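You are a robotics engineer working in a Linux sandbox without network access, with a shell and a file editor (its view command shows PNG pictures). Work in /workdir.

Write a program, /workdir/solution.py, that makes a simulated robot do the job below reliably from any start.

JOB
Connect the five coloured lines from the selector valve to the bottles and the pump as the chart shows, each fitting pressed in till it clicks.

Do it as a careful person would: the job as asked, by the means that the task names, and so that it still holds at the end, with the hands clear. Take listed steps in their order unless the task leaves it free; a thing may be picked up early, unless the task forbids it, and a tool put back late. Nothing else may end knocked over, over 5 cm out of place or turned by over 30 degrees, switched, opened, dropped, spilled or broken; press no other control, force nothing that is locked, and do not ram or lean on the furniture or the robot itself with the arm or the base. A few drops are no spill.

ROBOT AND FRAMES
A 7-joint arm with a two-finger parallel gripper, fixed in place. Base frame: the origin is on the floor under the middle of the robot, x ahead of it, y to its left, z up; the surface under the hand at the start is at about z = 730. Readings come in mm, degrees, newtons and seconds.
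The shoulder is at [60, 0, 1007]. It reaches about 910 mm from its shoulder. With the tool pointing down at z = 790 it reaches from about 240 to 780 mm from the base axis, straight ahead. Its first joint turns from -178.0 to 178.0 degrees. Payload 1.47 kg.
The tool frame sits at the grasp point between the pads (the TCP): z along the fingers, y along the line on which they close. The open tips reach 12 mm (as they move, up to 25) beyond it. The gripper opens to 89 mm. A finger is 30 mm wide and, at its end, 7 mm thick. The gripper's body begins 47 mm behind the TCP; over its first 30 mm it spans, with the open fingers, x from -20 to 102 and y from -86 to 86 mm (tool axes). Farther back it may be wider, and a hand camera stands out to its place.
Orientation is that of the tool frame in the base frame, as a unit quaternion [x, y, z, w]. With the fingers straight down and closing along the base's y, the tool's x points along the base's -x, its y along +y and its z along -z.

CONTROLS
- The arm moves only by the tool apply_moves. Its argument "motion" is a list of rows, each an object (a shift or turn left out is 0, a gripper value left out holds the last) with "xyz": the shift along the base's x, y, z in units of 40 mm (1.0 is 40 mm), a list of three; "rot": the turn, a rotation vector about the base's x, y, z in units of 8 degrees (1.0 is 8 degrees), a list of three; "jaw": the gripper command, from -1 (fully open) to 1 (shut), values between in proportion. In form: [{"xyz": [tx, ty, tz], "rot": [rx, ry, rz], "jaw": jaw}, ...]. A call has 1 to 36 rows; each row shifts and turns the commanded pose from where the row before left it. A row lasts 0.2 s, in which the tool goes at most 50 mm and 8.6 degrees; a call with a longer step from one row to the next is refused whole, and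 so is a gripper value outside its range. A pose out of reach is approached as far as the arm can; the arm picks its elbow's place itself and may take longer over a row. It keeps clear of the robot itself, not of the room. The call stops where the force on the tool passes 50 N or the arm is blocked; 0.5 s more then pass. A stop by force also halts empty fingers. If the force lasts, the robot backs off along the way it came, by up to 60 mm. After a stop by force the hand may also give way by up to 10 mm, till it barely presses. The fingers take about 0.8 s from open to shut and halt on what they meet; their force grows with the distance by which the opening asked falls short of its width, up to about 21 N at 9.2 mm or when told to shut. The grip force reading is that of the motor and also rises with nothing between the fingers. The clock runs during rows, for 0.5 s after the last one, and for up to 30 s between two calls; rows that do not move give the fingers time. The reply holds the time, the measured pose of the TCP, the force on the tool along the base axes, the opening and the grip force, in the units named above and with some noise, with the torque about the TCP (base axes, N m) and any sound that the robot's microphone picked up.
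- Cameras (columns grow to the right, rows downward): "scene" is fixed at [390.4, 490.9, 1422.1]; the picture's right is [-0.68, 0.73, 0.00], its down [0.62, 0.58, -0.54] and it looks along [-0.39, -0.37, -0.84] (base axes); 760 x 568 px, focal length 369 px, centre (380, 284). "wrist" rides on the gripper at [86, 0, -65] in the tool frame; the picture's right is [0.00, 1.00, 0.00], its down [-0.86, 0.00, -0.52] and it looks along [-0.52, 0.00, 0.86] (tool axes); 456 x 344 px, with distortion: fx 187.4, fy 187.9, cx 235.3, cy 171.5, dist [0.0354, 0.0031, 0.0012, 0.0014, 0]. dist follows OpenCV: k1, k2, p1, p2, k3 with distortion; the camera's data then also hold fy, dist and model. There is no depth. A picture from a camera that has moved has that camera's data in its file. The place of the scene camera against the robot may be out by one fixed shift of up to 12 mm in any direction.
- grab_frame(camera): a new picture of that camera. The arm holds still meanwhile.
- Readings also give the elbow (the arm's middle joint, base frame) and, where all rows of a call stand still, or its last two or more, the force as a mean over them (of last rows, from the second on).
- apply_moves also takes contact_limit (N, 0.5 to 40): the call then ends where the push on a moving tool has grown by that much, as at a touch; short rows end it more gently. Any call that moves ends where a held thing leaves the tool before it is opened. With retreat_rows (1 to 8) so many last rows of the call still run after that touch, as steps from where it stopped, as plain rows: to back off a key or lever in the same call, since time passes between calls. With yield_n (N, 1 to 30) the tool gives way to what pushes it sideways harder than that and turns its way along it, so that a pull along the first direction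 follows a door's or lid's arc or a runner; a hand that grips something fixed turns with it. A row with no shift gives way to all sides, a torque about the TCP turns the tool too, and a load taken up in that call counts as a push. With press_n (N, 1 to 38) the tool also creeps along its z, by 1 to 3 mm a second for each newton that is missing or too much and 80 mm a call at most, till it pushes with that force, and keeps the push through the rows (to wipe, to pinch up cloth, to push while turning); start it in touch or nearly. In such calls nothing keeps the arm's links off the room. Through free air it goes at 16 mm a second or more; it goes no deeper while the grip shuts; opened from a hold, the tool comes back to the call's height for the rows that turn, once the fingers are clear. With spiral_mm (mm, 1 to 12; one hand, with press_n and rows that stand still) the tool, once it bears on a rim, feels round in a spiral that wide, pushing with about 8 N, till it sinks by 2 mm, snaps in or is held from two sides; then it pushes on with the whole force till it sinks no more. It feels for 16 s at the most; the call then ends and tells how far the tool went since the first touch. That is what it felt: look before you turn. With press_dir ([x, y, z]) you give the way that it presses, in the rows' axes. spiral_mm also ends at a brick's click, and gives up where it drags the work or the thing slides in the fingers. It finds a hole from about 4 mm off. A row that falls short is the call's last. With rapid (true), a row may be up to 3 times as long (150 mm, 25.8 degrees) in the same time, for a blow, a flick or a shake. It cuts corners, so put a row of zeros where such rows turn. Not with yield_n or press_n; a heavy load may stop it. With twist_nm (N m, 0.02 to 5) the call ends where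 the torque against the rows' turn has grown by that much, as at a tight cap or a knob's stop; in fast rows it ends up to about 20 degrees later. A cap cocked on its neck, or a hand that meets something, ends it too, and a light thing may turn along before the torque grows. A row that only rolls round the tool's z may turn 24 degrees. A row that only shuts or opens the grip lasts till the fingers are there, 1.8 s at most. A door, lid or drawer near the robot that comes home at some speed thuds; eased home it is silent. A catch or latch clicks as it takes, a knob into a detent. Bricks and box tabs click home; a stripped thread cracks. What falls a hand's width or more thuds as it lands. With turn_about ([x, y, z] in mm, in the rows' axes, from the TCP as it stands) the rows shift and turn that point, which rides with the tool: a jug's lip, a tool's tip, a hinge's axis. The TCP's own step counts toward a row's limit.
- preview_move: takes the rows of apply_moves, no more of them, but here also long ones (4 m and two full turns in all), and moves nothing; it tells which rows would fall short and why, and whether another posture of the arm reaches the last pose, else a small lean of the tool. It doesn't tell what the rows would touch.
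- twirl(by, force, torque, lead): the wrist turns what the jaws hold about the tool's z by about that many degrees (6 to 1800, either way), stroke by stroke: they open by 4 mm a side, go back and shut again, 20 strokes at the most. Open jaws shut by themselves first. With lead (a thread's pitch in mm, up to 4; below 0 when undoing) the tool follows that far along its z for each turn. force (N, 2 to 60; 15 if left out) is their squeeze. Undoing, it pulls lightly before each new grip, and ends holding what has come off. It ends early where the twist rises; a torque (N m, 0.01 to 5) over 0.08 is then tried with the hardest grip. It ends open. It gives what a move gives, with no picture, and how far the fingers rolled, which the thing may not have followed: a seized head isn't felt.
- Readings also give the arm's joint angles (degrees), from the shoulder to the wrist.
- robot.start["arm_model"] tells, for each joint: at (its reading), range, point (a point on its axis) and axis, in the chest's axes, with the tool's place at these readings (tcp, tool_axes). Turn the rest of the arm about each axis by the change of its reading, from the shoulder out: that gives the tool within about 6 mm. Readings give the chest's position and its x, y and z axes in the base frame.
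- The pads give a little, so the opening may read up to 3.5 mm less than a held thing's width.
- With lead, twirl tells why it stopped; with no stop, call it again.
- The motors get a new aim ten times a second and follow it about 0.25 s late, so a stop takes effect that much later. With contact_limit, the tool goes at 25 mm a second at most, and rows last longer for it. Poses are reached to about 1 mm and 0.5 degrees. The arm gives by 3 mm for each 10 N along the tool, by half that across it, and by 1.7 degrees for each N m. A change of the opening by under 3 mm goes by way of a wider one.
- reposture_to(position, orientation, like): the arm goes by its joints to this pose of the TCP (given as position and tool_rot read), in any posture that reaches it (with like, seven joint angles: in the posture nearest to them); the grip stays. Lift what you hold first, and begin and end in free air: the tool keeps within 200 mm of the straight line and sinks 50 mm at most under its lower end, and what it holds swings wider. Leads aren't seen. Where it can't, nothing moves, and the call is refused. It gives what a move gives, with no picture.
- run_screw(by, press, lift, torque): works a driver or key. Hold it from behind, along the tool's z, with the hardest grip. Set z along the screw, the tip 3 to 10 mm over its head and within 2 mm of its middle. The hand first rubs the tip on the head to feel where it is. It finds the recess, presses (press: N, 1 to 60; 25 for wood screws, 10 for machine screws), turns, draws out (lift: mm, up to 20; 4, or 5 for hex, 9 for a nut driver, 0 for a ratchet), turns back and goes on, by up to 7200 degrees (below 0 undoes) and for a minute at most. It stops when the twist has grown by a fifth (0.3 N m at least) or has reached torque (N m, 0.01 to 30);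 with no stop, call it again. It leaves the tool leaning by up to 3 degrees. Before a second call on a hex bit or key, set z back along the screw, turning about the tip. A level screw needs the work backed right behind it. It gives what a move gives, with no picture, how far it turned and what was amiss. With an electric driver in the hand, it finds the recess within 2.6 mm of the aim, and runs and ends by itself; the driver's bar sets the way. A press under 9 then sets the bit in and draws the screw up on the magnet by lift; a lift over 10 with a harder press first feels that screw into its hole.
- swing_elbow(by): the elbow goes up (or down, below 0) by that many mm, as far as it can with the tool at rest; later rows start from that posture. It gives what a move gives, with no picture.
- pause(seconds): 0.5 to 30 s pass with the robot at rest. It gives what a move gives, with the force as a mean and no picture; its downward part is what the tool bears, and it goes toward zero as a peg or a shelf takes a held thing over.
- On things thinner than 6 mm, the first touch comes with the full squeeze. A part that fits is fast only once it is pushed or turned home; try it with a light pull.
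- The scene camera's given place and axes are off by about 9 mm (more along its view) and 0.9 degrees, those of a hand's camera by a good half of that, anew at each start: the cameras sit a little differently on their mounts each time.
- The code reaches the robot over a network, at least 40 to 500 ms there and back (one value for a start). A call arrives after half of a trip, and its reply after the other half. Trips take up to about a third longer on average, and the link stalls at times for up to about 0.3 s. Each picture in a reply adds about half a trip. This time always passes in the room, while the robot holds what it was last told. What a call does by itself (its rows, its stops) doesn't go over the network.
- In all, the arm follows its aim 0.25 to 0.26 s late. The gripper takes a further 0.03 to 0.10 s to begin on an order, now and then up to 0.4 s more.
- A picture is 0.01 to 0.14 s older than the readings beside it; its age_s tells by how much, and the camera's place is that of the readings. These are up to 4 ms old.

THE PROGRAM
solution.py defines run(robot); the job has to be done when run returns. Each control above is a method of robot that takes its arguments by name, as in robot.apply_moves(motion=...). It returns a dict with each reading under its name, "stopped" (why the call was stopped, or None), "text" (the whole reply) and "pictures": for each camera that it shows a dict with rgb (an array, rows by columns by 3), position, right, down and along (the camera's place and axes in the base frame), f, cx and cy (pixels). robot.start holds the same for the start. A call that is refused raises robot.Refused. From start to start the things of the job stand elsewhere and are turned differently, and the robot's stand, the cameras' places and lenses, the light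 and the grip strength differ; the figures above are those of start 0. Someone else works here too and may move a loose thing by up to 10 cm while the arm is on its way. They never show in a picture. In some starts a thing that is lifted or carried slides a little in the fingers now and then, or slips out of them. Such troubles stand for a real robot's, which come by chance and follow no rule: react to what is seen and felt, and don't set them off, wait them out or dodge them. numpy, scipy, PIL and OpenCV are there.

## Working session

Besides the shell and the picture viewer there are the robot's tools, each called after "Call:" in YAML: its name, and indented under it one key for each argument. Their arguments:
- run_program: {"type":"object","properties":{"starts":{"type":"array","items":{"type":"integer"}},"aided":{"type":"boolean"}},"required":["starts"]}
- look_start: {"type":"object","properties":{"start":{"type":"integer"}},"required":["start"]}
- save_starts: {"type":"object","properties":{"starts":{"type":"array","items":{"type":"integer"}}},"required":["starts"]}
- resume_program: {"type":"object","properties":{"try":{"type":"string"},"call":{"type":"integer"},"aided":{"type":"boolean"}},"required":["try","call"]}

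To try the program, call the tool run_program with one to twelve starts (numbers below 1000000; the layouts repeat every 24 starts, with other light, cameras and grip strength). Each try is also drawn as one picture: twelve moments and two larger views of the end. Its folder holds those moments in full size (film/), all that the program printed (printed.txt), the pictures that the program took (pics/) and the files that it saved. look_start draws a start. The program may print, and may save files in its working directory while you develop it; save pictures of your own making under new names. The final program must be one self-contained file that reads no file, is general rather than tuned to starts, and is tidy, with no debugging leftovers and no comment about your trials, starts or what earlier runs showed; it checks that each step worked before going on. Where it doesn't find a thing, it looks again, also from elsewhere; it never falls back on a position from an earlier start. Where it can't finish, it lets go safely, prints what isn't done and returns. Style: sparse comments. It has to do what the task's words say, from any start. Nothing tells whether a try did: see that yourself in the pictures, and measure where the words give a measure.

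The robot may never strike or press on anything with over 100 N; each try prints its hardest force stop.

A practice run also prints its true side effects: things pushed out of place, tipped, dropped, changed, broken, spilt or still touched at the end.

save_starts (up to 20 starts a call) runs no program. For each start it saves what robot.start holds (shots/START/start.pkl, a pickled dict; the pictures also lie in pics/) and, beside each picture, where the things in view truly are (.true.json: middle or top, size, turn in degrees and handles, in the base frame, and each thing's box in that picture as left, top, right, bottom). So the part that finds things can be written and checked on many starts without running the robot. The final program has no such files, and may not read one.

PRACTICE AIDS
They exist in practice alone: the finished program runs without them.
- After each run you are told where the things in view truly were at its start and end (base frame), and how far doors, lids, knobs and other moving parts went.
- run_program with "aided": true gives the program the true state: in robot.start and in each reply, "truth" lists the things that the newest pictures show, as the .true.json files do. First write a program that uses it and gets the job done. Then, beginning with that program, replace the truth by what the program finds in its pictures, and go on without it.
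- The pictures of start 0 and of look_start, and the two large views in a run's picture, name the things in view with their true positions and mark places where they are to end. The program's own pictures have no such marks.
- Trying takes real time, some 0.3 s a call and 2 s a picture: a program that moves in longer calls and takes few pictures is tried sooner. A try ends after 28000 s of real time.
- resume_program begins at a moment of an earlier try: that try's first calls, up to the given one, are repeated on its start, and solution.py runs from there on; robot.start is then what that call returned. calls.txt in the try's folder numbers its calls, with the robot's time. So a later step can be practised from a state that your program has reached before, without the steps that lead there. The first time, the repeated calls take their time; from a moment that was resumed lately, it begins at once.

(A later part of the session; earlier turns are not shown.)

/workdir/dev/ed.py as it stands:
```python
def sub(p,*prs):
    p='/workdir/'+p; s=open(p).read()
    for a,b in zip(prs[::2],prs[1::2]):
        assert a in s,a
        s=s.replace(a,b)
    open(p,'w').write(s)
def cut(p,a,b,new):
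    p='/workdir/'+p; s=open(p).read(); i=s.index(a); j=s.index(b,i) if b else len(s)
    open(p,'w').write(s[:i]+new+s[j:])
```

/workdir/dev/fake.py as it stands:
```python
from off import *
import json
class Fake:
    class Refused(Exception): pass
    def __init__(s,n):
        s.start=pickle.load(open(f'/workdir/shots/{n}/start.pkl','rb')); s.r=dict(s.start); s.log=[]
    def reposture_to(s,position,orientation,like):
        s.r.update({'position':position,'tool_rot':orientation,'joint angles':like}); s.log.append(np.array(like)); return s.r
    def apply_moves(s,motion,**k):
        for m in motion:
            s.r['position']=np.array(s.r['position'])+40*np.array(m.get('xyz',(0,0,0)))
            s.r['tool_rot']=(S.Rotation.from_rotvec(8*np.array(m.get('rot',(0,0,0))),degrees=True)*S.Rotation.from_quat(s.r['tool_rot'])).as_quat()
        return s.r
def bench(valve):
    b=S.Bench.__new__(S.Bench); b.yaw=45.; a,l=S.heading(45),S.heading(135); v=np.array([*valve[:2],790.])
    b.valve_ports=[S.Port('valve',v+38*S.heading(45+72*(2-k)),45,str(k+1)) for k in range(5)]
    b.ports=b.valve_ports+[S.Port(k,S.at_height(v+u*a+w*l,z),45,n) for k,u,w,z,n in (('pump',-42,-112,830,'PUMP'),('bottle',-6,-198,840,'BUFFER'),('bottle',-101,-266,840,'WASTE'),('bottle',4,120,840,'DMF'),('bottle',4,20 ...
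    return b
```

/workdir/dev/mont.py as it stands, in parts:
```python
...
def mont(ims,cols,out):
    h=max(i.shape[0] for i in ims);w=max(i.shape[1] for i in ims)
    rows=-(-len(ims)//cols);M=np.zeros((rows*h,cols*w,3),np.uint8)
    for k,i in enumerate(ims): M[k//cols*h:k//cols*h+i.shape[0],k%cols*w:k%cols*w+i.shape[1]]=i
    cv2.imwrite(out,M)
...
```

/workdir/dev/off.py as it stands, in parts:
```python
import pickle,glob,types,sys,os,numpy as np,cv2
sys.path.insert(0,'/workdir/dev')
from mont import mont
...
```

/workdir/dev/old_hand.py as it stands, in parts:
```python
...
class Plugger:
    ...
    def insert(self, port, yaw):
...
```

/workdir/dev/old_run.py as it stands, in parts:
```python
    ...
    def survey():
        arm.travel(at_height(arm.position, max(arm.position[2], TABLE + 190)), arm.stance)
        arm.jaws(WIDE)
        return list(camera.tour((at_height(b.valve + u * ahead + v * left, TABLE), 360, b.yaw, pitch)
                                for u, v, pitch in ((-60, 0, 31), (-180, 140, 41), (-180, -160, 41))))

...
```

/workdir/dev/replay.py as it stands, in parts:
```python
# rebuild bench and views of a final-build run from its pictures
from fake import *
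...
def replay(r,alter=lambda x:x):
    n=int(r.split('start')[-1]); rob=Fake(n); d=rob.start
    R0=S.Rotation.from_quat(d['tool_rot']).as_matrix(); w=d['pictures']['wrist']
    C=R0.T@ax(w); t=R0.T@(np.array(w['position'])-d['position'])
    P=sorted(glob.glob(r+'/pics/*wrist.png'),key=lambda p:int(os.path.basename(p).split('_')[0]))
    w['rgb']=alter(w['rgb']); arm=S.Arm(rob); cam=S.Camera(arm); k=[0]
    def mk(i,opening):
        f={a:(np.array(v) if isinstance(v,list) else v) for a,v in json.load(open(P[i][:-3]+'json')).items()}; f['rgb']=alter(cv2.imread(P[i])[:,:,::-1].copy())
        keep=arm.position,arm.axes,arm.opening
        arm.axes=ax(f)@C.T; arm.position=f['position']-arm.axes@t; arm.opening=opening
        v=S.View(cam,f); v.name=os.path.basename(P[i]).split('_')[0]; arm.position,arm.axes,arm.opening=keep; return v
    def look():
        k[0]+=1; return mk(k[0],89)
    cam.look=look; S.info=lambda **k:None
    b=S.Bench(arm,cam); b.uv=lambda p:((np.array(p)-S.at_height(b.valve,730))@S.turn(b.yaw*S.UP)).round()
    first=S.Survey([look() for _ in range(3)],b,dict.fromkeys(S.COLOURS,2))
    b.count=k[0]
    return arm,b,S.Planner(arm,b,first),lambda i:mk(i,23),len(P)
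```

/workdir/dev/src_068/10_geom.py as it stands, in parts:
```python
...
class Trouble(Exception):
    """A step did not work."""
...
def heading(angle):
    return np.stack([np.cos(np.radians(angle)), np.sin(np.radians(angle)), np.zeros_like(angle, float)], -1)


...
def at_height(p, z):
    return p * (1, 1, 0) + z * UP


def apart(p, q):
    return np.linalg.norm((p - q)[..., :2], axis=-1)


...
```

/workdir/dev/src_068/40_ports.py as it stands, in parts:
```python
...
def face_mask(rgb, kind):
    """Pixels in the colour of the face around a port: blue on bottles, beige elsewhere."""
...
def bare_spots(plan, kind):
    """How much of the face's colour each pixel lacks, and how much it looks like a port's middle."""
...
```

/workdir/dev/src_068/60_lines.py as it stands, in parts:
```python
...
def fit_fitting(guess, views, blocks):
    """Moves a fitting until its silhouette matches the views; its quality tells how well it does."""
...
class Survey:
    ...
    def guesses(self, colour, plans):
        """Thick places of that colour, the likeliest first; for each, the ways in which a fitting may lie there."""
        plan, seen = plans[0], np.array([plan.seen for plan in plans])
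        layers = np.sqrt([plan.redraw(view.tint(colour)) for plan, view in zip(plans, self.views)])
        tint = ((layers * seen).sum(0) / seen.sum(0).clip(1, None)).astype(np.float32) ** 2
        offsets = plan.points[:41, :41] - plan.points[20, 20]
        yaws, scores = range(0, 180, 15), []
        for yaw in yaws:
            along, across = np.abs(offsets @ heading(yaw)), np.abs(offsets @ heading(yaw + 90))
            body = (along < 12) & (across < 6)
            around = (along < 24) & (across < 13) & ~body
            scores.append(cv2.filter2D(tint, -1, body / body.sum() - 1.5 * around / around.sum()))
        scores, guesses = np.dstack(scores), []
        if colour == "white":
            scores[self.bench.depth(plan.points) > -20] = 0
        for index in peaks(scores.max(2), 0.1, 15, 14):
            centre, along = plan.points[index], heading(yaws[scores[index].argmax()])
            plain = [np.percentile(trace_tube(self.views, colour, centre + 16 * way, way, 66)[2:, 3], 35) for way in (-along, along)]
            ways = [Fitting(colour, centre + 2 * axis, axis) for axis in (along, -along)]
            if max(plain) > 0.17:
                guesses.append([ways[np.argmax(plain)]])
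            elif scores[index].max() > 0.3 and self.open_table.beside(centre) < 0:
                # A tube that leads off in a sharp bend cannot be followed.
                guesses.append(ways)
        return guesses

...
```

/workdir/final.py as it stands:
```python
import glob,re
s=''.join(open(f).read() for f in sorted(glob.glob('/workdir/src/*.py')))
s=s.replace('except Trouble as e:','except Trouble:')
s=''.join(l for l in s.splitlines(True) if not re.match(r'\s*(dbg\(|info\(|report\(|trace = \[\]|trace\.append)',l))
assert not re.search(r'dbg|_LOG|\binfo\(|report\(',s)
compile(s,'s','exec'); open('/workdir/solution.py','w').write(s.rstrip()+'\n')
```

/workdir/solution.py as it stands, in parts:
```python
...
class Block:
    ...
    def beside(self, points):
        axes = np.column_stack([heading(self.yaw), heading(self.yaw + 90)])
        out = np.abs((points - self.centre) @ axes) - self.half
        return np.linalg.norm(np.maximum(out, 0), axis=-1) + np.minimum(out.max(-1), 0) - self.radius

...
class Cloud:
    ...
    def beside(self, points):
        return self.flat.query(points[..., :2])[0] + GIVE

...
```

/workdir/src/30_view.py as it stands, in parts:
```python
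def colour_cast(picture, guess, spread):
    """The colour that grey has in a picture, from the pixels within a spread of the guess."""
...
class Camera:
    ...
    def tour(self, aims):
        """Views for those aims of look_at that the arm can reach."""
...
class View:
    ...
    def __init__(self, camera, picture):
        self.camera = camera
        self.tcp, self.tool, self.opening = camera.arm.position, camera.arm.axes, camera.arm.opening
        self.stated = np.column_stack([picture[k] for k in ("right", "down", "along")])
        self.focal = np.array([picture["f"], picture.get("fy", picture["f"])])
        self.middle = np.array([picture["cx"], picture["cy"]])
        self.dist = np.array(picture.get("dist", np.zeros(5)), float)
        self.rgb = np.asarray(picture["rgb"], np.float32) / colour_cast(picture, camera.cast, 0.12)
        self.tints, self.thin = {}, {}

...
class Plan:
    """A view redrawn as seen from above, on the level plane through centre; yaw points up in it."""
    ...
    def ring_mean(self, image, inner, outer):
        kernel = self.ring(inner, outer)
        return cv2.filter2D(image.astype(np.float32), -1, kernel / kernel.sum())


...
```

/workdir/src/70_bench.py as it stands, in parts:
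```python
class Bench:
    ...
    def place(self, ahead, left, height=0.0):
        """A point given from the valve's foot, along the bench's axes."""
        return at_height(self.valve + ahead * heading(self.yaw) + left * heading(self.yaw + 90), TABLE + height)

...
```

```bash
cd /workdir && cat > dev/stress.py <<'E'
import sys; sys.path.insert(0,'/workdir/dev')
from replay import *
CASES={'same':None,'blue':(.8,1.02,1.18),'warm':(1.18,1.0,.82)}
for r in sys.argv[1:]:
    n=int(r.split('start')[-1]); own=S.colour_cast(Fake(n).start['pictures']['wrist'],1.0,.35)
    for name,c in CASES.items():
        log=[]; S.dbg=lambda *a:log.append(a)
        alter=(lambda x:x) if c is None else (lambda x:np.clip(x/own*np.array(c),0,255).round().astype(np.uint8))
        try:
            arm,b,pl,mk,N=replay(r,alter)
            if c is None: ref=np.array([p.point for p in b.ports]); cols=[p.colour for p in b.ports]
            F=pl.survey.fittings
            print(n,name,'views',b.count,'dev',np.abs(np.array([p.point for p in b.ports])-ref).max().round(2),cols==[p.colour for p in b.ports],{k[0]:(len(v),round(min([f.quality for f in v] or [0]),2)) for k,v in F.items()},flush=True)
        except Exception as e: print(n,name,'FAIL',repr(e),[l[:3] for l in log[-4:]],flush=True)
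E
export OMP_NUM_THREADS=1; (timeout 560 python3 dev/stress.py runs/068_start424[89] runs/068_start425[1234] runs/059_start4207 >/tmp/o1 2>&1 & timeout 560 python3 dev/stress.py runs/068_start425[56789] runs/060_start4217 >/tmp/o2 2>&1; wait); cut -c1-250 /tmp/o1 /tmp/o2
```

```text
4248 same views 16 dev 0.0 True {'r': (2, 0.84), 'y': (2, 0.85), 'g': (2, 0.8), 'b': (2, 0.86), 'w': (2, 0.72)}
4248 blue views 16 dev 0.04 True {'r': (2, 0.84), 'y': (2, 0.85), 'g': (2, 0.8), 'b': (2, 0.86), 'w': (2, 0.75)}
4248 warm views 16 dev 0.04 True {'r': (2, 0.85), 'y': (2, 0.86), 'g': (2, 0.8), 'b': (2, 0.86), 'w': (2, 0.75)}
4249 same views 16 dev 0.0 True {'r': (2, 0.85), 'y': (2, 0.86), 'g': (2, 0.83), 'b': (2, 0.87), 'w': (2, 0.73)}
4249 blue views 16 dev 0.02 True {'r': (2, 0.85), 'y': (2, 0.86), 'g': (2, 0.83), 'b': (2, 0.87), 'w': (2, 0.74)}
4249 warm views 16 dev 0.02 True {'r': (2, 0.85), 'y': (2, 0.87), 'g': (2, 0.83), 'b': (2, 0.87), 'w': (2, 0.74)}
4251 same views 16 dev 0.0 True {'r': (2, 0.85), 'y': (2, 0.85), 'g': (2, 0.84), 'b': (2, 0.83), 'w': (2, 0.7)}
4251 blue views 16 dev 0.04 True {'r': (2, 0.85), 'y': (2, 0.85), 'g': (2, 0.84), 'b': (2, 0.83), 'w': (2, 0.71)}
4251 warm views 16 dev 0.01 True {'r': (2, 0.85), 'y': (2, 0.85), 'g': (2, 0.84), 'b': (2, 0.83), 'w': (2, 0.71)}
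4252 same views 16 dev 0.0 True {'r': (2, 0.85), 'y': (2, 0.84), 'g': (2, 0.83), 'b': (2, 0.84), 'w': (2, 0.69)}
4252 blue views 16 dev 0.03 True {'r': (2, 0.85), 'y': (2, 0.84), 'g': (2, 0.83), 'b': (2, 0.84), 'w': (2, 0.69)}
4252 warm views 16 dev 0.01 True {'r': (2, 0.85), 'y': (2, 0.84), 'g': (2, 0.83), 'b': (2, 0.84), 'w': (2, 0.7)}
4253 same views 16 dev 0.0 True {'r': (2, 0.85), 'y': (2, 0.86), 'g': (2, 0.84), 'b': (2, 0.85), 'w': (2, 0.72)}
4253 blue views 16 dev 0.06 True {'r': (2, 0.85), 'y': (2, 0.86), 'g': (2, 0.84), 'b': (2, 0.85), 'w': (2, 0.75)}
4253 warm views 16 dev 0.07 True {'r': (2, 0.85), 'y': (2, 0.86), 'g': (2, 0.84), 'b': (2, 0.85), 'w': (2, 0.75)}
4254 same views 16 dev 0.0 True {'r': (2, 0.85), 'y': (2, 0.85), 'g': (2, 0.84), 'b': (2, 0.86), 'w': (2, 0.67)}
4254 blue views 16 dev 0.06 True {'r': (2, 0.85), 'y': (2, 0.85), 'g': (2, 0.84), 'b': (2, 0.86), 'w': (2, 0.7)}
4254 warm FAIL Trouble('the bottles and the pump were not all found') [('false port', Port(kind='bottle', point=array([119.56, 719.98, 840.  ]), yaw=0.0, name='', colour='', plugged=False)), ('label', 'pump', 'red'), ('false port', Port(kind='bottle'
4207 same FAIL Trouble('the bottles and the pump were not all found') [('false port', Port(kind='bottle', point=array([130.62, 775.83, 840.  ]), yaw=0.0, name='', colour='', plugged=False)), ('label', 'pump', 'white'), ('false port', Port(kind='bottl
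4207 blue FAIL Trouble('the bottles and the pump were not all found') [('false port', Port(kind='bottle', point=array([130.62, 775.83, 840.  ]), yaw=0.0, name='', colour='', plugged=False)), ('label', 'pump', 'white'), ('false port', Port(kind='bottl
4207 warm FAIL Trouble('the bottles and the pump were not all found') [('false port', Port(kind='bottle', point=array([130.62, 775.84, 840.  ]), yaw=0.0, name='', colour='', plugged=False)), ('false port', Port(kind='bottle', point=array([189.62, 718
4255 same views 17 dev 0.0 True {'r': (2, 0.85), 'y': (2, 0.86), 'g': (2, 0.83), 'b': (2, 0.84), 'w': (2, 0.75)}
4255 blue views 17 dev 0.19 True {'r': (2, 0.84), 'y': (2, 0.86), 'g': (2, 0.83), 'b': (2, 0.84), 'w': (2, 0.75)}
4255 warm FAIL Trouble('the chart could not be read') [('chart', 0.68, []), ('chart', 0.68, []), ('chart', 0.68, []), ('chart', 0.68, [])]
4256 same views 16 dev 0.0 True {'r': (2, 0.86), 'y': (2, 0.82), 'g': (2, 0.83), 'b': (2, 0.85), 'w': (2, 0.71)}
4256 blue views 16 dev 0.08 True {'r': (2, 0.86), 'y': (2, 0.83), 'g': (2, 0.83), 'b': (2, 0.85), 'w': (2, 0.72)}
4256 warm FAIL Trouble('the chart could not be read') [('chart', 0.68, []), ('chart', 0.68, []), ('chart', 0.68, []), ('chart', 0.68, [])]
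4257 same views 16 dev 0.0 True {'r': (2, 0.85), 'y': (2, 0.88), 'g': (2, 0.84), 'b': (2, 0.85), 'w': (2, 0.74)}
4257 blue views 16 dev 0.06 True {'r': (2, 0.85), 'y': (2, 0.87), 'g': (2, 0.84), 'b': (2, 0.86), 'w': (2, 0.76)}
4257 warm FAIL Trouble('the bottles and the pump were not all found') [('false port', Port(kind='bottle', point=array([225.45, 684.96, 840.  ]), yaw=0.0, name='', colour='', plugged=False)), ('label', 'pump', 'green'), ('false port', Port(kind='bottl
4258 same views 16 dev 0.0 True {'r': (2, 0.86), 'y': (2, 0.83), 'g': (2, 0.83), 'b': (2, 0.83), 'w': (2, 0.65)}
4258 blue views 16 dev 0.01 True {'r': (2, 0.86), 'y': (2, 0.83), 'g': (2, 0.83), 'b': (2, 0.83), 'w': (2, 0.67)}
4258 warm views 16 dev 0.02 True {'r': (2, 0.86), 'y': (2, 0.84), 'g': (2, 0.83), 'b': (2, 0.83), 'w': (2, 0.66)}
4259 same views 16 dev 0.0 True {'r': (2, 0.86), 'y': (2, 0.86), 'g': (2, 0.82), 'b': (2, 0.85), 'w': (2, 0.71)}
4259 blue views 16 dev 0.15 True {'r': (2, 0.86), 'y': (2, 0.86), 'g': (2, 0.82), 'b': (2, 0.85), 'w': (2, 0.73)}
4259 warm views 16 dev 0.06 True {'r': (2, 0.86), 'y': (2, 0.84), 'g': (2, 0.82), 'b': (2, 0.85), 'w': (2, 0.73)}
4217 same views 18 dev 0.0 True {'r': (2, 0.86), 'y': (2, 0.87), 'g': (2, 0.83), 'b': (2, 0.83), 'w': (2, 0.71)}
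4217 blue FAIL Trouble('the bottles and the pump were not all found') [('label', 'bottle', 'red'), ('false port', Port(kind='bottle', point=array([237.74, 746.14, 840.  ]), yaw=0.0, name='', colour='', plugged=False)), ('false port', Port(kind='pump'
4217 warm FAIL Trouble('the bottles and the pump were not all found') [('label', 'bottle', 'blue'), ('false port', Port(kind='pump', point=array([734.74, 227.14, 830.  ]), yaw=0.0, name='', colour='', plugged=False)), ('label', 'pump', 'red'), ('fals
```

```bash
cd /workdir && python3 - <<'E'
import sys; sys.path.insert(0,'dev')
from ed import *
sub('dev/replay.py','''    def look():
        k[0]+=1; return mk(k[0],89)
''','''    W=[mk(i,89) for i in range(1,min(len(P),30))]
    def look():
        k[0]+=1
        if k[0]==1: return W[0]
        v=min(W,key=lambda v:np.linalg.norm(v.tcp-arm.position)+100*np.linalg.norm(v.tool-arm.axes))
        if np.linalg.norm(v.tcp-arm.position)>25: S.dbg('no picture'); raise S.Trouble('no picture')
        return v
''','''[look() for _ in range(3)]''','''list(cam.tour([(b.place(u,v),far,b.yaw,p) for u,v,far,p in ((-225, 150, 360, 20), (-215, 0, 385, 5), (-225, -150, 360, 20))]))''')
sub('dev/stress.py',"[l[:3] for l in log[-4:]]","[(l[0],l[1].kind,l[1].point.round()) if l[0]=='false port' else l[:4] for l in log if l[0] in ('false port','label','chart','no picture')]")
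E
export OMP_NUM_THREADS=1; (timeout 560 python3 dev/stress.py runs/068_start425[45] runs/059_start4207 >/tmp/o1 2>&1 & timeout 560 python3 dev/stress.py runs/068_start425[67] runs/060_start4217 >/tmp/o2 2>&1; wait); cut -c1-700 /tmp/o1 /tmp/o2
```

```text
4254 same views 16 dev 0.0 True {'r': (2, 0.84), 'y': (0, 0), 'g': (2, 0.83), 'b': (2, 0.86), 'w': (0, 0)}
4254 blue views 16 dev 0.06 True {'r': (2, 0.84), 'y': (0, 0), 'g': (2, 0.84), 'b': (2, 0.86), 'w': (0, 0)}
4254 warm FAIL Trouble('the bottles and the pump were not all found') [('chart', np.float64(0.8260238170623779), [('blue', '1'), ('red', '2'), ('white', '3'), ('yellow', '4'), ('green', '5')]), ('label', 'bottle', 'yellow', 0.92), ('label', 'bottle', 'green', 0.91), ('label', 'bottle', 'red', 0.94), ('label', 'bottle', 'blue', 0.95), ('no picture',), ('no picture',), ('no picture',), ('no picture',), ('no picture',)]
4255 same views 17 dev 0.0 True {'r': (2, 0.85), 'y': (2, 0.86), 'g': (2, 0.83), 'b': (2, 0.84), 'w': (0, 0)}
4255 blue views 17 dev 0.19 True {'r': (2, 0.85), 'y': (2, 0.86), 'g': (2, 0.83), 'b': (2, 0.84), 'w': (0, 0)}
4255 warm FAIL Trouble('the selector valve was not found') [('no picture',), ('no picture',), ('no picture',), ('no picture',), ('no picture',), ('no picture',), ('no picture',), ('no picture',), ('no picture',), ('no picture',)]
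4207 same views 17 dev 0.0 True {'r': (2, 0.87), 'y': (0, 0), 'g': (2, 0.81), 'b': (2, 0.86), 'w': (2, 0.72)}
4207 blue views 17 dev 0.07 True {'r': (2, 0.87), 'y': (0, 0), 'g': (2, 0.81), 'b': (2, 0.86), 'w': (2, 0.72)}
4207 warm views 17 dev 0.03 True {'r': (2, 0.87), 'y': (0, 0), 'g': (2, 0.81), 'b': (2, 0.86), 'w': (2, 0.72)}
4256 same views 16 dev 0.0 True {'r': (2, 0.88), 'y': (0, 0), 'g': (2, 0.84), 'b': (2, 0.85), 'w': (0, 0)}
4256 blue views 16 dev 0.08 True {'r': (2, 0.88), 'y': (0, 0), 'g': (2, 0.84), 'b': (2, 0.84), 'w': (0, 0)}
4256 warm FAIL Trouble('the selector valve was not found') [('no picture',), ('no picture',), ('no picture',), ('no picture',), ('no picture',), ('no picture',), ('no picture',), ('no picture',), ('no picture',), ('no picture',), ('no picture',), ('no picture',), ('no picture',)]
4257 same views 16 dev 0.0 True {'r': (2, 0.86), 'y': (0, 0), 'g': (2, 0.83), 'b': (2, 0.85), 'w': (2, 0.73)}
4257 blue views 16 dev 0.06 True {'r': (2, 0.86), 'y': (0, 0), 'g': (2, 0.83), 'b': (2, 0.85), 'w': (2, 0.74)}
4257 warm FAIL Trouble('the bottles and the pump were not all found') [('chart', np.float64(0.8061093091964722), [('blue', '1'), ('red', '2'), ('white', '3'), ('yellow', '4'), ('green', '5')]), ('label', 'bottle', 'yellow', 0.94), ('label', 'bottle', 'green', 0.91), ('label', 'bottle', 'red', 0.95), ('label', 'bottle', 'blue', 0.93), ('no picture',), ('no picture',), ('no picture',), ('no picture',), ('no picture',)]
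4217 same views 19 dev 0.0 True {'r': (2, 0.85), 'y': (0, 0), 'g': (2, 0.83), 'b': (2, 0.84), 'w': (2, 0.68)}
4217 blue views 17 dev 256.88 False {'r': (2, 0.85), 'y': (0, 0), 'g': (2, 0.83), 'b': (2, 0.83), 'w': (2, 0.67)}
4217 warm FAIL Trouble('the bottles and the pump were not all found') [('no picture',), ('chart', np.float64(0.83989417552948), [('blue', '1'), ('red', '2'), ('white', '3'), ('yellow', '4'), ('green', '5')]), ('label', 'bottle', 'yellow', 0.89), ('label', 'bottle', 'green', 0.86), ('label', 'bottle', 'red', 0.96), ('label', 'bottle', 'blue', 0.94), ('false port', 'pump', array([735., 227., 830.])), ('no picture',), ('no picture',), ('no picture',), ('no picture',)]
```

```bash
cd /workdir && python3 - <<'E'
import sys; sys.path.insert(0,'dev')
from ed import *
sub('src/30_view.py','''        self.rgb = np.asarray(picture["rgb"], np.float32) / colour_cast(picture, camera.cast, 0.12)
''','''        raw = np.asarray(picture["rgb"], np.float32)
        rgb = raw / colour_cast(picture, camera.cast, 0.12)
        # An overexposed channel is taken to be as bright as the brightest.
        self.rgb = rgb + ((raw - 235) / 15).clip(0, 1) * (rgb.max(2, keepdims=True) - rgb)
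''')
sub('dev/replay.py',"+100*np.linalg.norm(v.tool-arm.axes))","+100*np.linalg.norm(v.tool-arm.axes)+W.index(v))")
E
export OMP_NUM_THREADS=1; (timeout 560 python3 dev/stress.py runs/068_start424[89] runs/068_start425[1234] runs/059_start4207 >/tmp/o1 2>&1 & timeout 560 python3 dev/stress.py runs/068_start425[56789] runs/060_start4217 >/tmp/o2 2>&1; wait); cut -c1-450 /tmp/o1 /tmp/o2
```

```text
4248 same views 16 dev 0.0 True {'r': (2, 0.84), 'y': (2, 0.85), 'g': (2, 0.8), 'b': (2, 0.86), 'w': (2, 0.7)}
4248 blue views 16 dev 0.04 True {'r': (2, 0.84), 'y': (2, 0.85), 'g': (2, 0.8), 'b': (2, 0.86), 'w': (2, 0.71)}
4248 warm views 16 dev 0.04 True {'r': (2, 0.85), 'y': (2, 0.86), 'g': (2, 0.8), 'b': (2, 0.86), 'w': (2, 0.72)}
4249 same views 16 dev 0.0 True {'r': (2, 0.85), 'y': (2, 0.86), 'g': (2, 0.83), 'b': (2, 0.87), 'w': (2, 0.73)}
4249 blue views 16 dev 0.02 True {'r': (2, 0.85), 'y': (2, 0.86), 'g': (2, 0.83), 'b': (2, 0.87), 'w': (2, 0.73)}
4249 warm views 16 dev 0.02 True {'r': (2, 0.85), 'y': (2, 0.87), 'g': (2, 0.83), 'b': (2, 0.87), 'w': (2, 0.74)}
4251 same views 16 dev 0.0 True {'r': (2, 0.85), 'y': (2, 0.85), 'g': (2, 0.84), 'b': (2, 0.83), 'w': (2, 0.7)}
4251 blue views 16 dev 0.04 True {'r': (2, 0.85), 'y': (2, 0.85), 'g': (2, 0.84), 'b': (2, 0.83), 'w': (2, 0.7)}
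4251 warm views 16 dev 0.01 True {'r': (2, 0.85), 'y': (2, 0.85), 'g': (2, 0.84), 'b': (2, 0.83), 'w': (2, 0.71)}
4252 same views 16 dev 0.0 True {'r': (2, 0.85), 'y': (2, 0.84), 'g': (2, 0.83), 'b': (2, 0.84), 'w': (2, 0.69)}
4252 blue views 16 dev 0.03 True {'r': (2, 0.85), 'y': (2, 0.84), 'g': (2, 0.83), 'b': (2, 0.84), 'w': (2, 0.69)}
4252 warm views 16 dev 0.01 True {'r': (1, 0.88), 'y': (2, 0.84), 'g': (2, 0.83), 'b': (2, 0.84), 'w': (2, 0.68)}
4253 same views 16 dev 0.0 True {'r': (2, 0.85), 'y': (2, 0.86), 'g': (2, 0.84), 'b': (2, 0.85), 'w': (2, 0.72)}
4253 blue views 16 dev 0.06 True {'r': (2, 0.85), 'y': (2, 0.86), 'g': (2, 0.84), 'b': (2, 0.85), 'w': (2, 0.71)}
4253 warm views 16 dev 0.03 True {'r': (2, 0.85), 'y': (2, 0.86), 'g': (2, 0.84), 'b': (2, 0.85), 'w': (2, 0.72)}
4254 same views 16 dev 0.0 True {'r': (2, 0.85), 'y': (2, 0.85), 'g': (2, 0.84), 'b': (2, 0.86), 'w': (2, 0.64)}
4254 blue views 16 dev 0.07 True {'r': (2, 0.85), 'y': (2, 0.85), 'g': (2, 0.84), 'b': (2, 0.86), 'w': (2, 0.65)}
4254 warm views 16 dev 0.02 True {'r': (2, 0.85), 'y': (2, 0.83), 'g': (2, 0.84), 'b': (2, 0.86), 'w': (2, 0.67)}
4207 same views 17 dev 0.0 True {'r': (2, 0.87), 'y': (2, 0.86), 'g': (2, 0.82), 'b': (2, 0.85), 'w': (2, 0.71)}
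4207 blue views 17 dev 0.07 True {'r': (2, 0.87), 'y': (2, 0.86), 'g': (2, 0.82), 'b': (2, 0.85), 'w': (2, 0.71)}
4207 warm views 17 dev 0.03 True {'r': (2, 0.87), 'y': (2, 0.86), 'g': (2, 0.82), 'b': (2, 0.85), 'w': (2, 0.71)}
4255 same views 17 dev 0.0 True {'r': (2, 0.85), 'y': (2, 0.86), 'g': (2, 0.83), 'b': (2, 0.84), 'w': (2, 0.74)}
4255 blue views 17 dev 0.19 True {'r': (2, 0.84), 'y': (2, 0.85), 'g': (2, 0.83), 'b': (2, 0.84), 'w': (2, 0.75)}
4255 warm views 17 dev 0.06 True {'r': (2, 0.84), 'y': (2, 0.84), 'g': (2, 0.83), 'b': (2, 0.84), 'w': (2, 0.75)}
4256 same views 16 dev 0.0 True {'r': (2, 0.86), 'y': (2, 0.82), 'g': (2, 0.83), 'b': (2, 0.85), 'w': (2, 0.71)}
4256 blue views 16 dev 0.09 True {'r': (2, 0.86), 'y': (2, 0.81), 'g': (2, 0.83), 'b': (2, 0.85), 'w': (2, 0.69)}
4256 warm views 16 dev 0.07 True {'r': (2, 0.87), 'y': (2, 0.79), 'g': (2, 0.83), 'b': (2, 0.85), 'w': (2, 0.71)}
4257 same views 16 dev 0.0 True {'r': (2, 0.85), 'y': (2, 0.88), 'g': (2, 0.84), 'b': (2, 0.85), 'w': (2, 0.74)}
4257 blue views 16 dev 0.06 True {'r': (2, 0.85), 'y': (2, 0.87), 'g': (2, 0.84), 'b': (2, 0.86), 'w': (2, 0.74)}
4257 warm views 16 dev 0.02 True {'r': (2, 0.85), 'y': (2, 0.86), 'g': (2, 0.84), 'b': (2, 0.85), 'w': (2, 0.74)}
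4258 same views 16 dev 0.0 True {'r': (2, 0.86), 'y': (2, 0.83), 'g': (2, 0.83), 'b': (2, 0.83), 'w': (2, 0.65)}
4258 blue views 16 dev 0.01 True {'r': (2, 0.86), 'y': (2, 0.83), 'g': (2, 0.83), 'b': (2, 0.83), 'w': (2, 0.64)}
4258 warm views 16 dev 0.02 True {'r': (2, 0.86), 'y': (2, 0.84), 'g': (2, 0.83), 'b': (2, 0.83), 'w': (2, 0.65)}
4259 same views 16 dev 0.0 True {'r': (2, 0.86), 'y': (2, 0.86), 'g': (2, 0.82), 'b': (2, 0.85), 'w': (2, 0.7)}
4259 blue views 16 dev 0.15 True {'r': (2, 0.86), 'y': (2, 0.86), 'g': (2, 0.82), 'b': (2, 0.85), 'w': (2, 0.7)}
4259 warm views 16 dev 0.03 True {'r': (2, 0.86), 'y': (2, 0.84), 'g': (2, 0.82), 'b': (2, 0.85), 'w': (2, 0.72)}
4217 same views 17 dev 0.0 True {'r': (2, 0.86), 'y': (2, 0.87), 'g': (2, 0.83), 'b': (2, 0.83), 'w': (2, 0.68)}
4217 blue FAIL Trouble('the bottles and the pump were not all found') [('no picture',), ('chart', np.float64(0.8380240797996521), [('blue', '1'), ('red', '2'), ('white', '3'), ('yellow', '4'), ('green', '5')]), ('label', 'bottle', 'yellow', 0.88), ('label', 'bottle', 'green', 0.88), ('label', 'bottle', 'red', 0.97), ('label', 'bottle', 'blue', 0.94), ('false port', 'pump', array([735., 227., 830.])), ('no picture',), ('no picture',), ('no picture
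4217 warm views 17 dev 0.01 True {'r': (2, 0.85), 'y': (2, 0.84), 'g': (2, 0.83), 'b': (2, 0.83), 'w': (2, 0.68)}
```

```bash
cd /workdir && cat > /tmp/p.py <<'E'
import sys; sys.path.insert(0,'/workdir/dev')
from replay import *
ims=[]
orig=S.find_single_ports
def fsp(view,valve):
    out=orig(view,valve)
    p=S.at_height(valve-42*S.heading(45)-112*S.heading(135),830)
    plan=S.Plan(view,p,40,1.0,45); face=S.face_mask(plan.rgb,'pump')
    big=S.Plan(view,S.at_height(valve,830),380,1.0); f=S.face_mask(big.rgb,'pump')&big.seen
    shape=2*big.ring_mean(f,6,10)-1-.6*big.ring_mean(f,24,30); sc=S.bare_spots(big,'pump')[1]; near=S.apart(big.points,p)<7
    i=np.unravel_index(np.where(near,sc,-9).argmax(),sc.shape)
    print('  pump shape',shape[i].round(2),'spot',sc[i].round(2),[q.kind[0] for q in out])
    ims.extend([cv2.resize(bgr(plan.rgb),None,fx=2,fy=2),cv2.resize(np.dstack([face]*3).astype(np.uint8)*255,None,fx=2,fy=2)])
    raise S.Trouble
S.find_single_ports=fsp
for r in ['runs/060_start4217','runs/059_start4207']+sorted(set(glob.glob('runs/068_*'))-{'runs/068_start4250'}):
    n=int(r.split('start')[-1]); own=S.colour_cast(Fake(n).start['pictures']['wrist'],1.0,.35)
    for c in ((own,(.8,1.02,1.18)) if n==4217 else (own,)):
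        print(n,end='')
        try: replay(r,lambda x:np.clip(x/own*np.array(c),0,255).round().astype(np.uint8))
        except S.Trouble: pass
S.find_single_ports=orig
own=S.colour_cast(Fake(4252).start['pictures']['wrist'],1.0,.35)
arm,b,pl,mk,N=replay('runs/068_start4252',lambda x:np.clip(x/own*np.array((1.18,1,.82)),0,255).round().astype(np.uint8))
s=pl.survey; plans=[S.Plan(v,b.place(-130,0,6.5),420,1.6,blocks=b.blocks) for v in s.views]
print([v.name for v in s.views],b.uv((1,581,736)),b.uv((296,310,736)))
for ways in s.guesses('red',plans):
    for g in ways:
        f=S.fit_fitting(g,s.views,b.blocks); print(b.uv(g.centre),b.uv(f.centre),round(f.quality,2))
mont(ims,8,'v/m.png')
E
python3 /tmp/p.py
```

```text
4217  pump shape 0.99 spot 0.64 ['b', 'b', 'b', 'b', 'p']
4217  pump shape -1.01 spot 0.63 ['b', 'b', 'b', 'b']
4207  pump shape 0.99 spot 0.6 ['b', 'b', 'b', 'b', 'p']
4248  pump shape 0.99 spot 0.38 ['b', 'b', 'b', 'b', 'p']
4249  pump shape 1.0 spot 0.44 ['b', 'b', 'b', 'b', 'p']
4251  pump shape 0.99 spot 0.67 ['b', 'b', 'b', 'b', 'p']
4252  pump shape 1.0 spot 0.34 ['b', 'b', 'b', 'b', 'p']
4253  pump shape 1.0 spot 0.57 ['b', 'b', 'b', 'b', 'p']
4254  pump shape 1.0 spot 0.87 ['b', 'b', 'b', 'b', 'p', 'p', 'p']
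4255  pump shape 1.0 spot 0.4 ['b', 'b', 'b', 'b', 'p', 'p']
4256  pump shape 1.0 spot 0.67 ['b', 'b', 'b', 'b', 'p', 'p', 'p']
4257  pump shape 0.99 spot 0.52 ['b', 'b', 'b', 'b', 'p', 'p']
4258  pump shape 1.0 spot 0.56 ['b', 'b', 'b', 'b', 'p']
4259  pump shape 1.0 spot 0.53 ['b', 'b', 'b', 'b', 'p']
['111', '116', '120'] [-230.  155.    6.] [-213. -245.    6.]
[-229.  157.    6.] [-228.  154.    6.] 0.88
[-210. -105.    6.] [-212. -128.    3.] 0.37
[-211. -150.    6.] [-211. -118.    3.] 0.35
[-211. -206.    6.] [-211. -244.    7.] 0.85
[-219.  -61.    6.] [-221.  -42.    3.] 0.3
[-227.   26.    6.] [-229.   48.    4.] 0.32
[-226.   99.    6.] [-227.   81.    4.] 0.41
```

View /workdir/v/m.png

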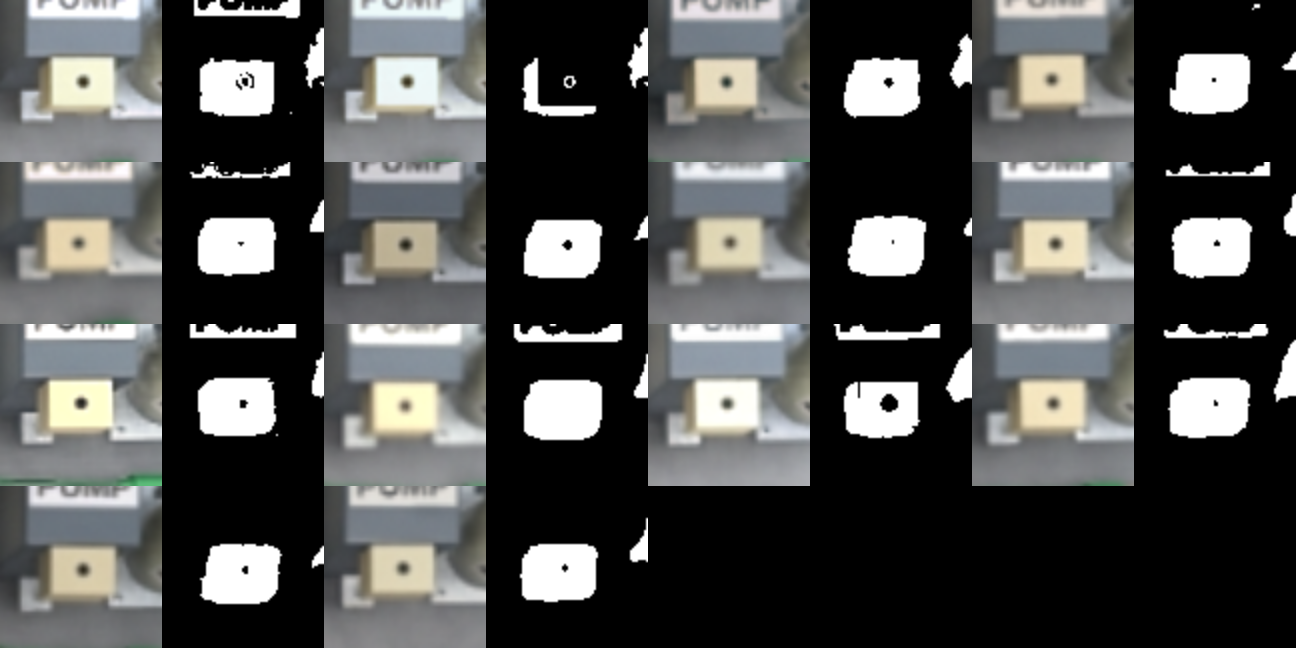

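```bash
cd /workdir && python3 - <<'E'
import sys; sys.path.insert(0,'dev')
from ed import *
sub('src/60_lines.py',"self.open_table.beside(centre) < 0:","self.open_table.beside(centre) < 50:")
E
export OMP_NUM_THREADS=1; (python3 dev/stress.py runs/068_start4252 & python3 dev/stress.py runs/068_start4258; wait) | cut -c1-200; python3 final.py && python3 -c "import solution" && cp solution.py dev/final_069.py && cp -r src dev/src_069
```

```text
4252 same views 16 dev 0.0 True {'r': (2, 0.85), 'y': (2, 0.84), 'g': (2, 0.83), 'b': (2, 0.84), 'w': (2, 0.69)}
4258 same views 16 dev 0.0 True {'r': (2, 0.86), 'y': (2, 0.83), 'g': (2, 0.83), 'b': (2, 0.83), 'w': (2, 0.65)}
4252 blue views 16 dev 0.03 True {'r': (2, 0.85), 'y': (2, 0.84), 'g': (2, 0.83), 'b': (2, 0.84), 'w': (2, 0.69)}
4258 blue views 16 dev 0.01 True {'r': (2, 0.86), 'y': (2, 0.83), 'g': (2, 0.83), 'b': (2, 0.83), 'w': (2, 0.64)}
4252 warm views 16 dev 0.01 True {'r': (2, 0.85), 'y': (2, 0.84), 'g': (2, 0.83), 'b': (2, 0.84), 'w': (2, 0.68)}
4258 warm views 16 dev 0.02 True {'r': (2, 0.86), 'y': (2, 0.84), 'g': (2, 0.83), 'b': (2, 0.83), 'w': (2, 0.65)}
```

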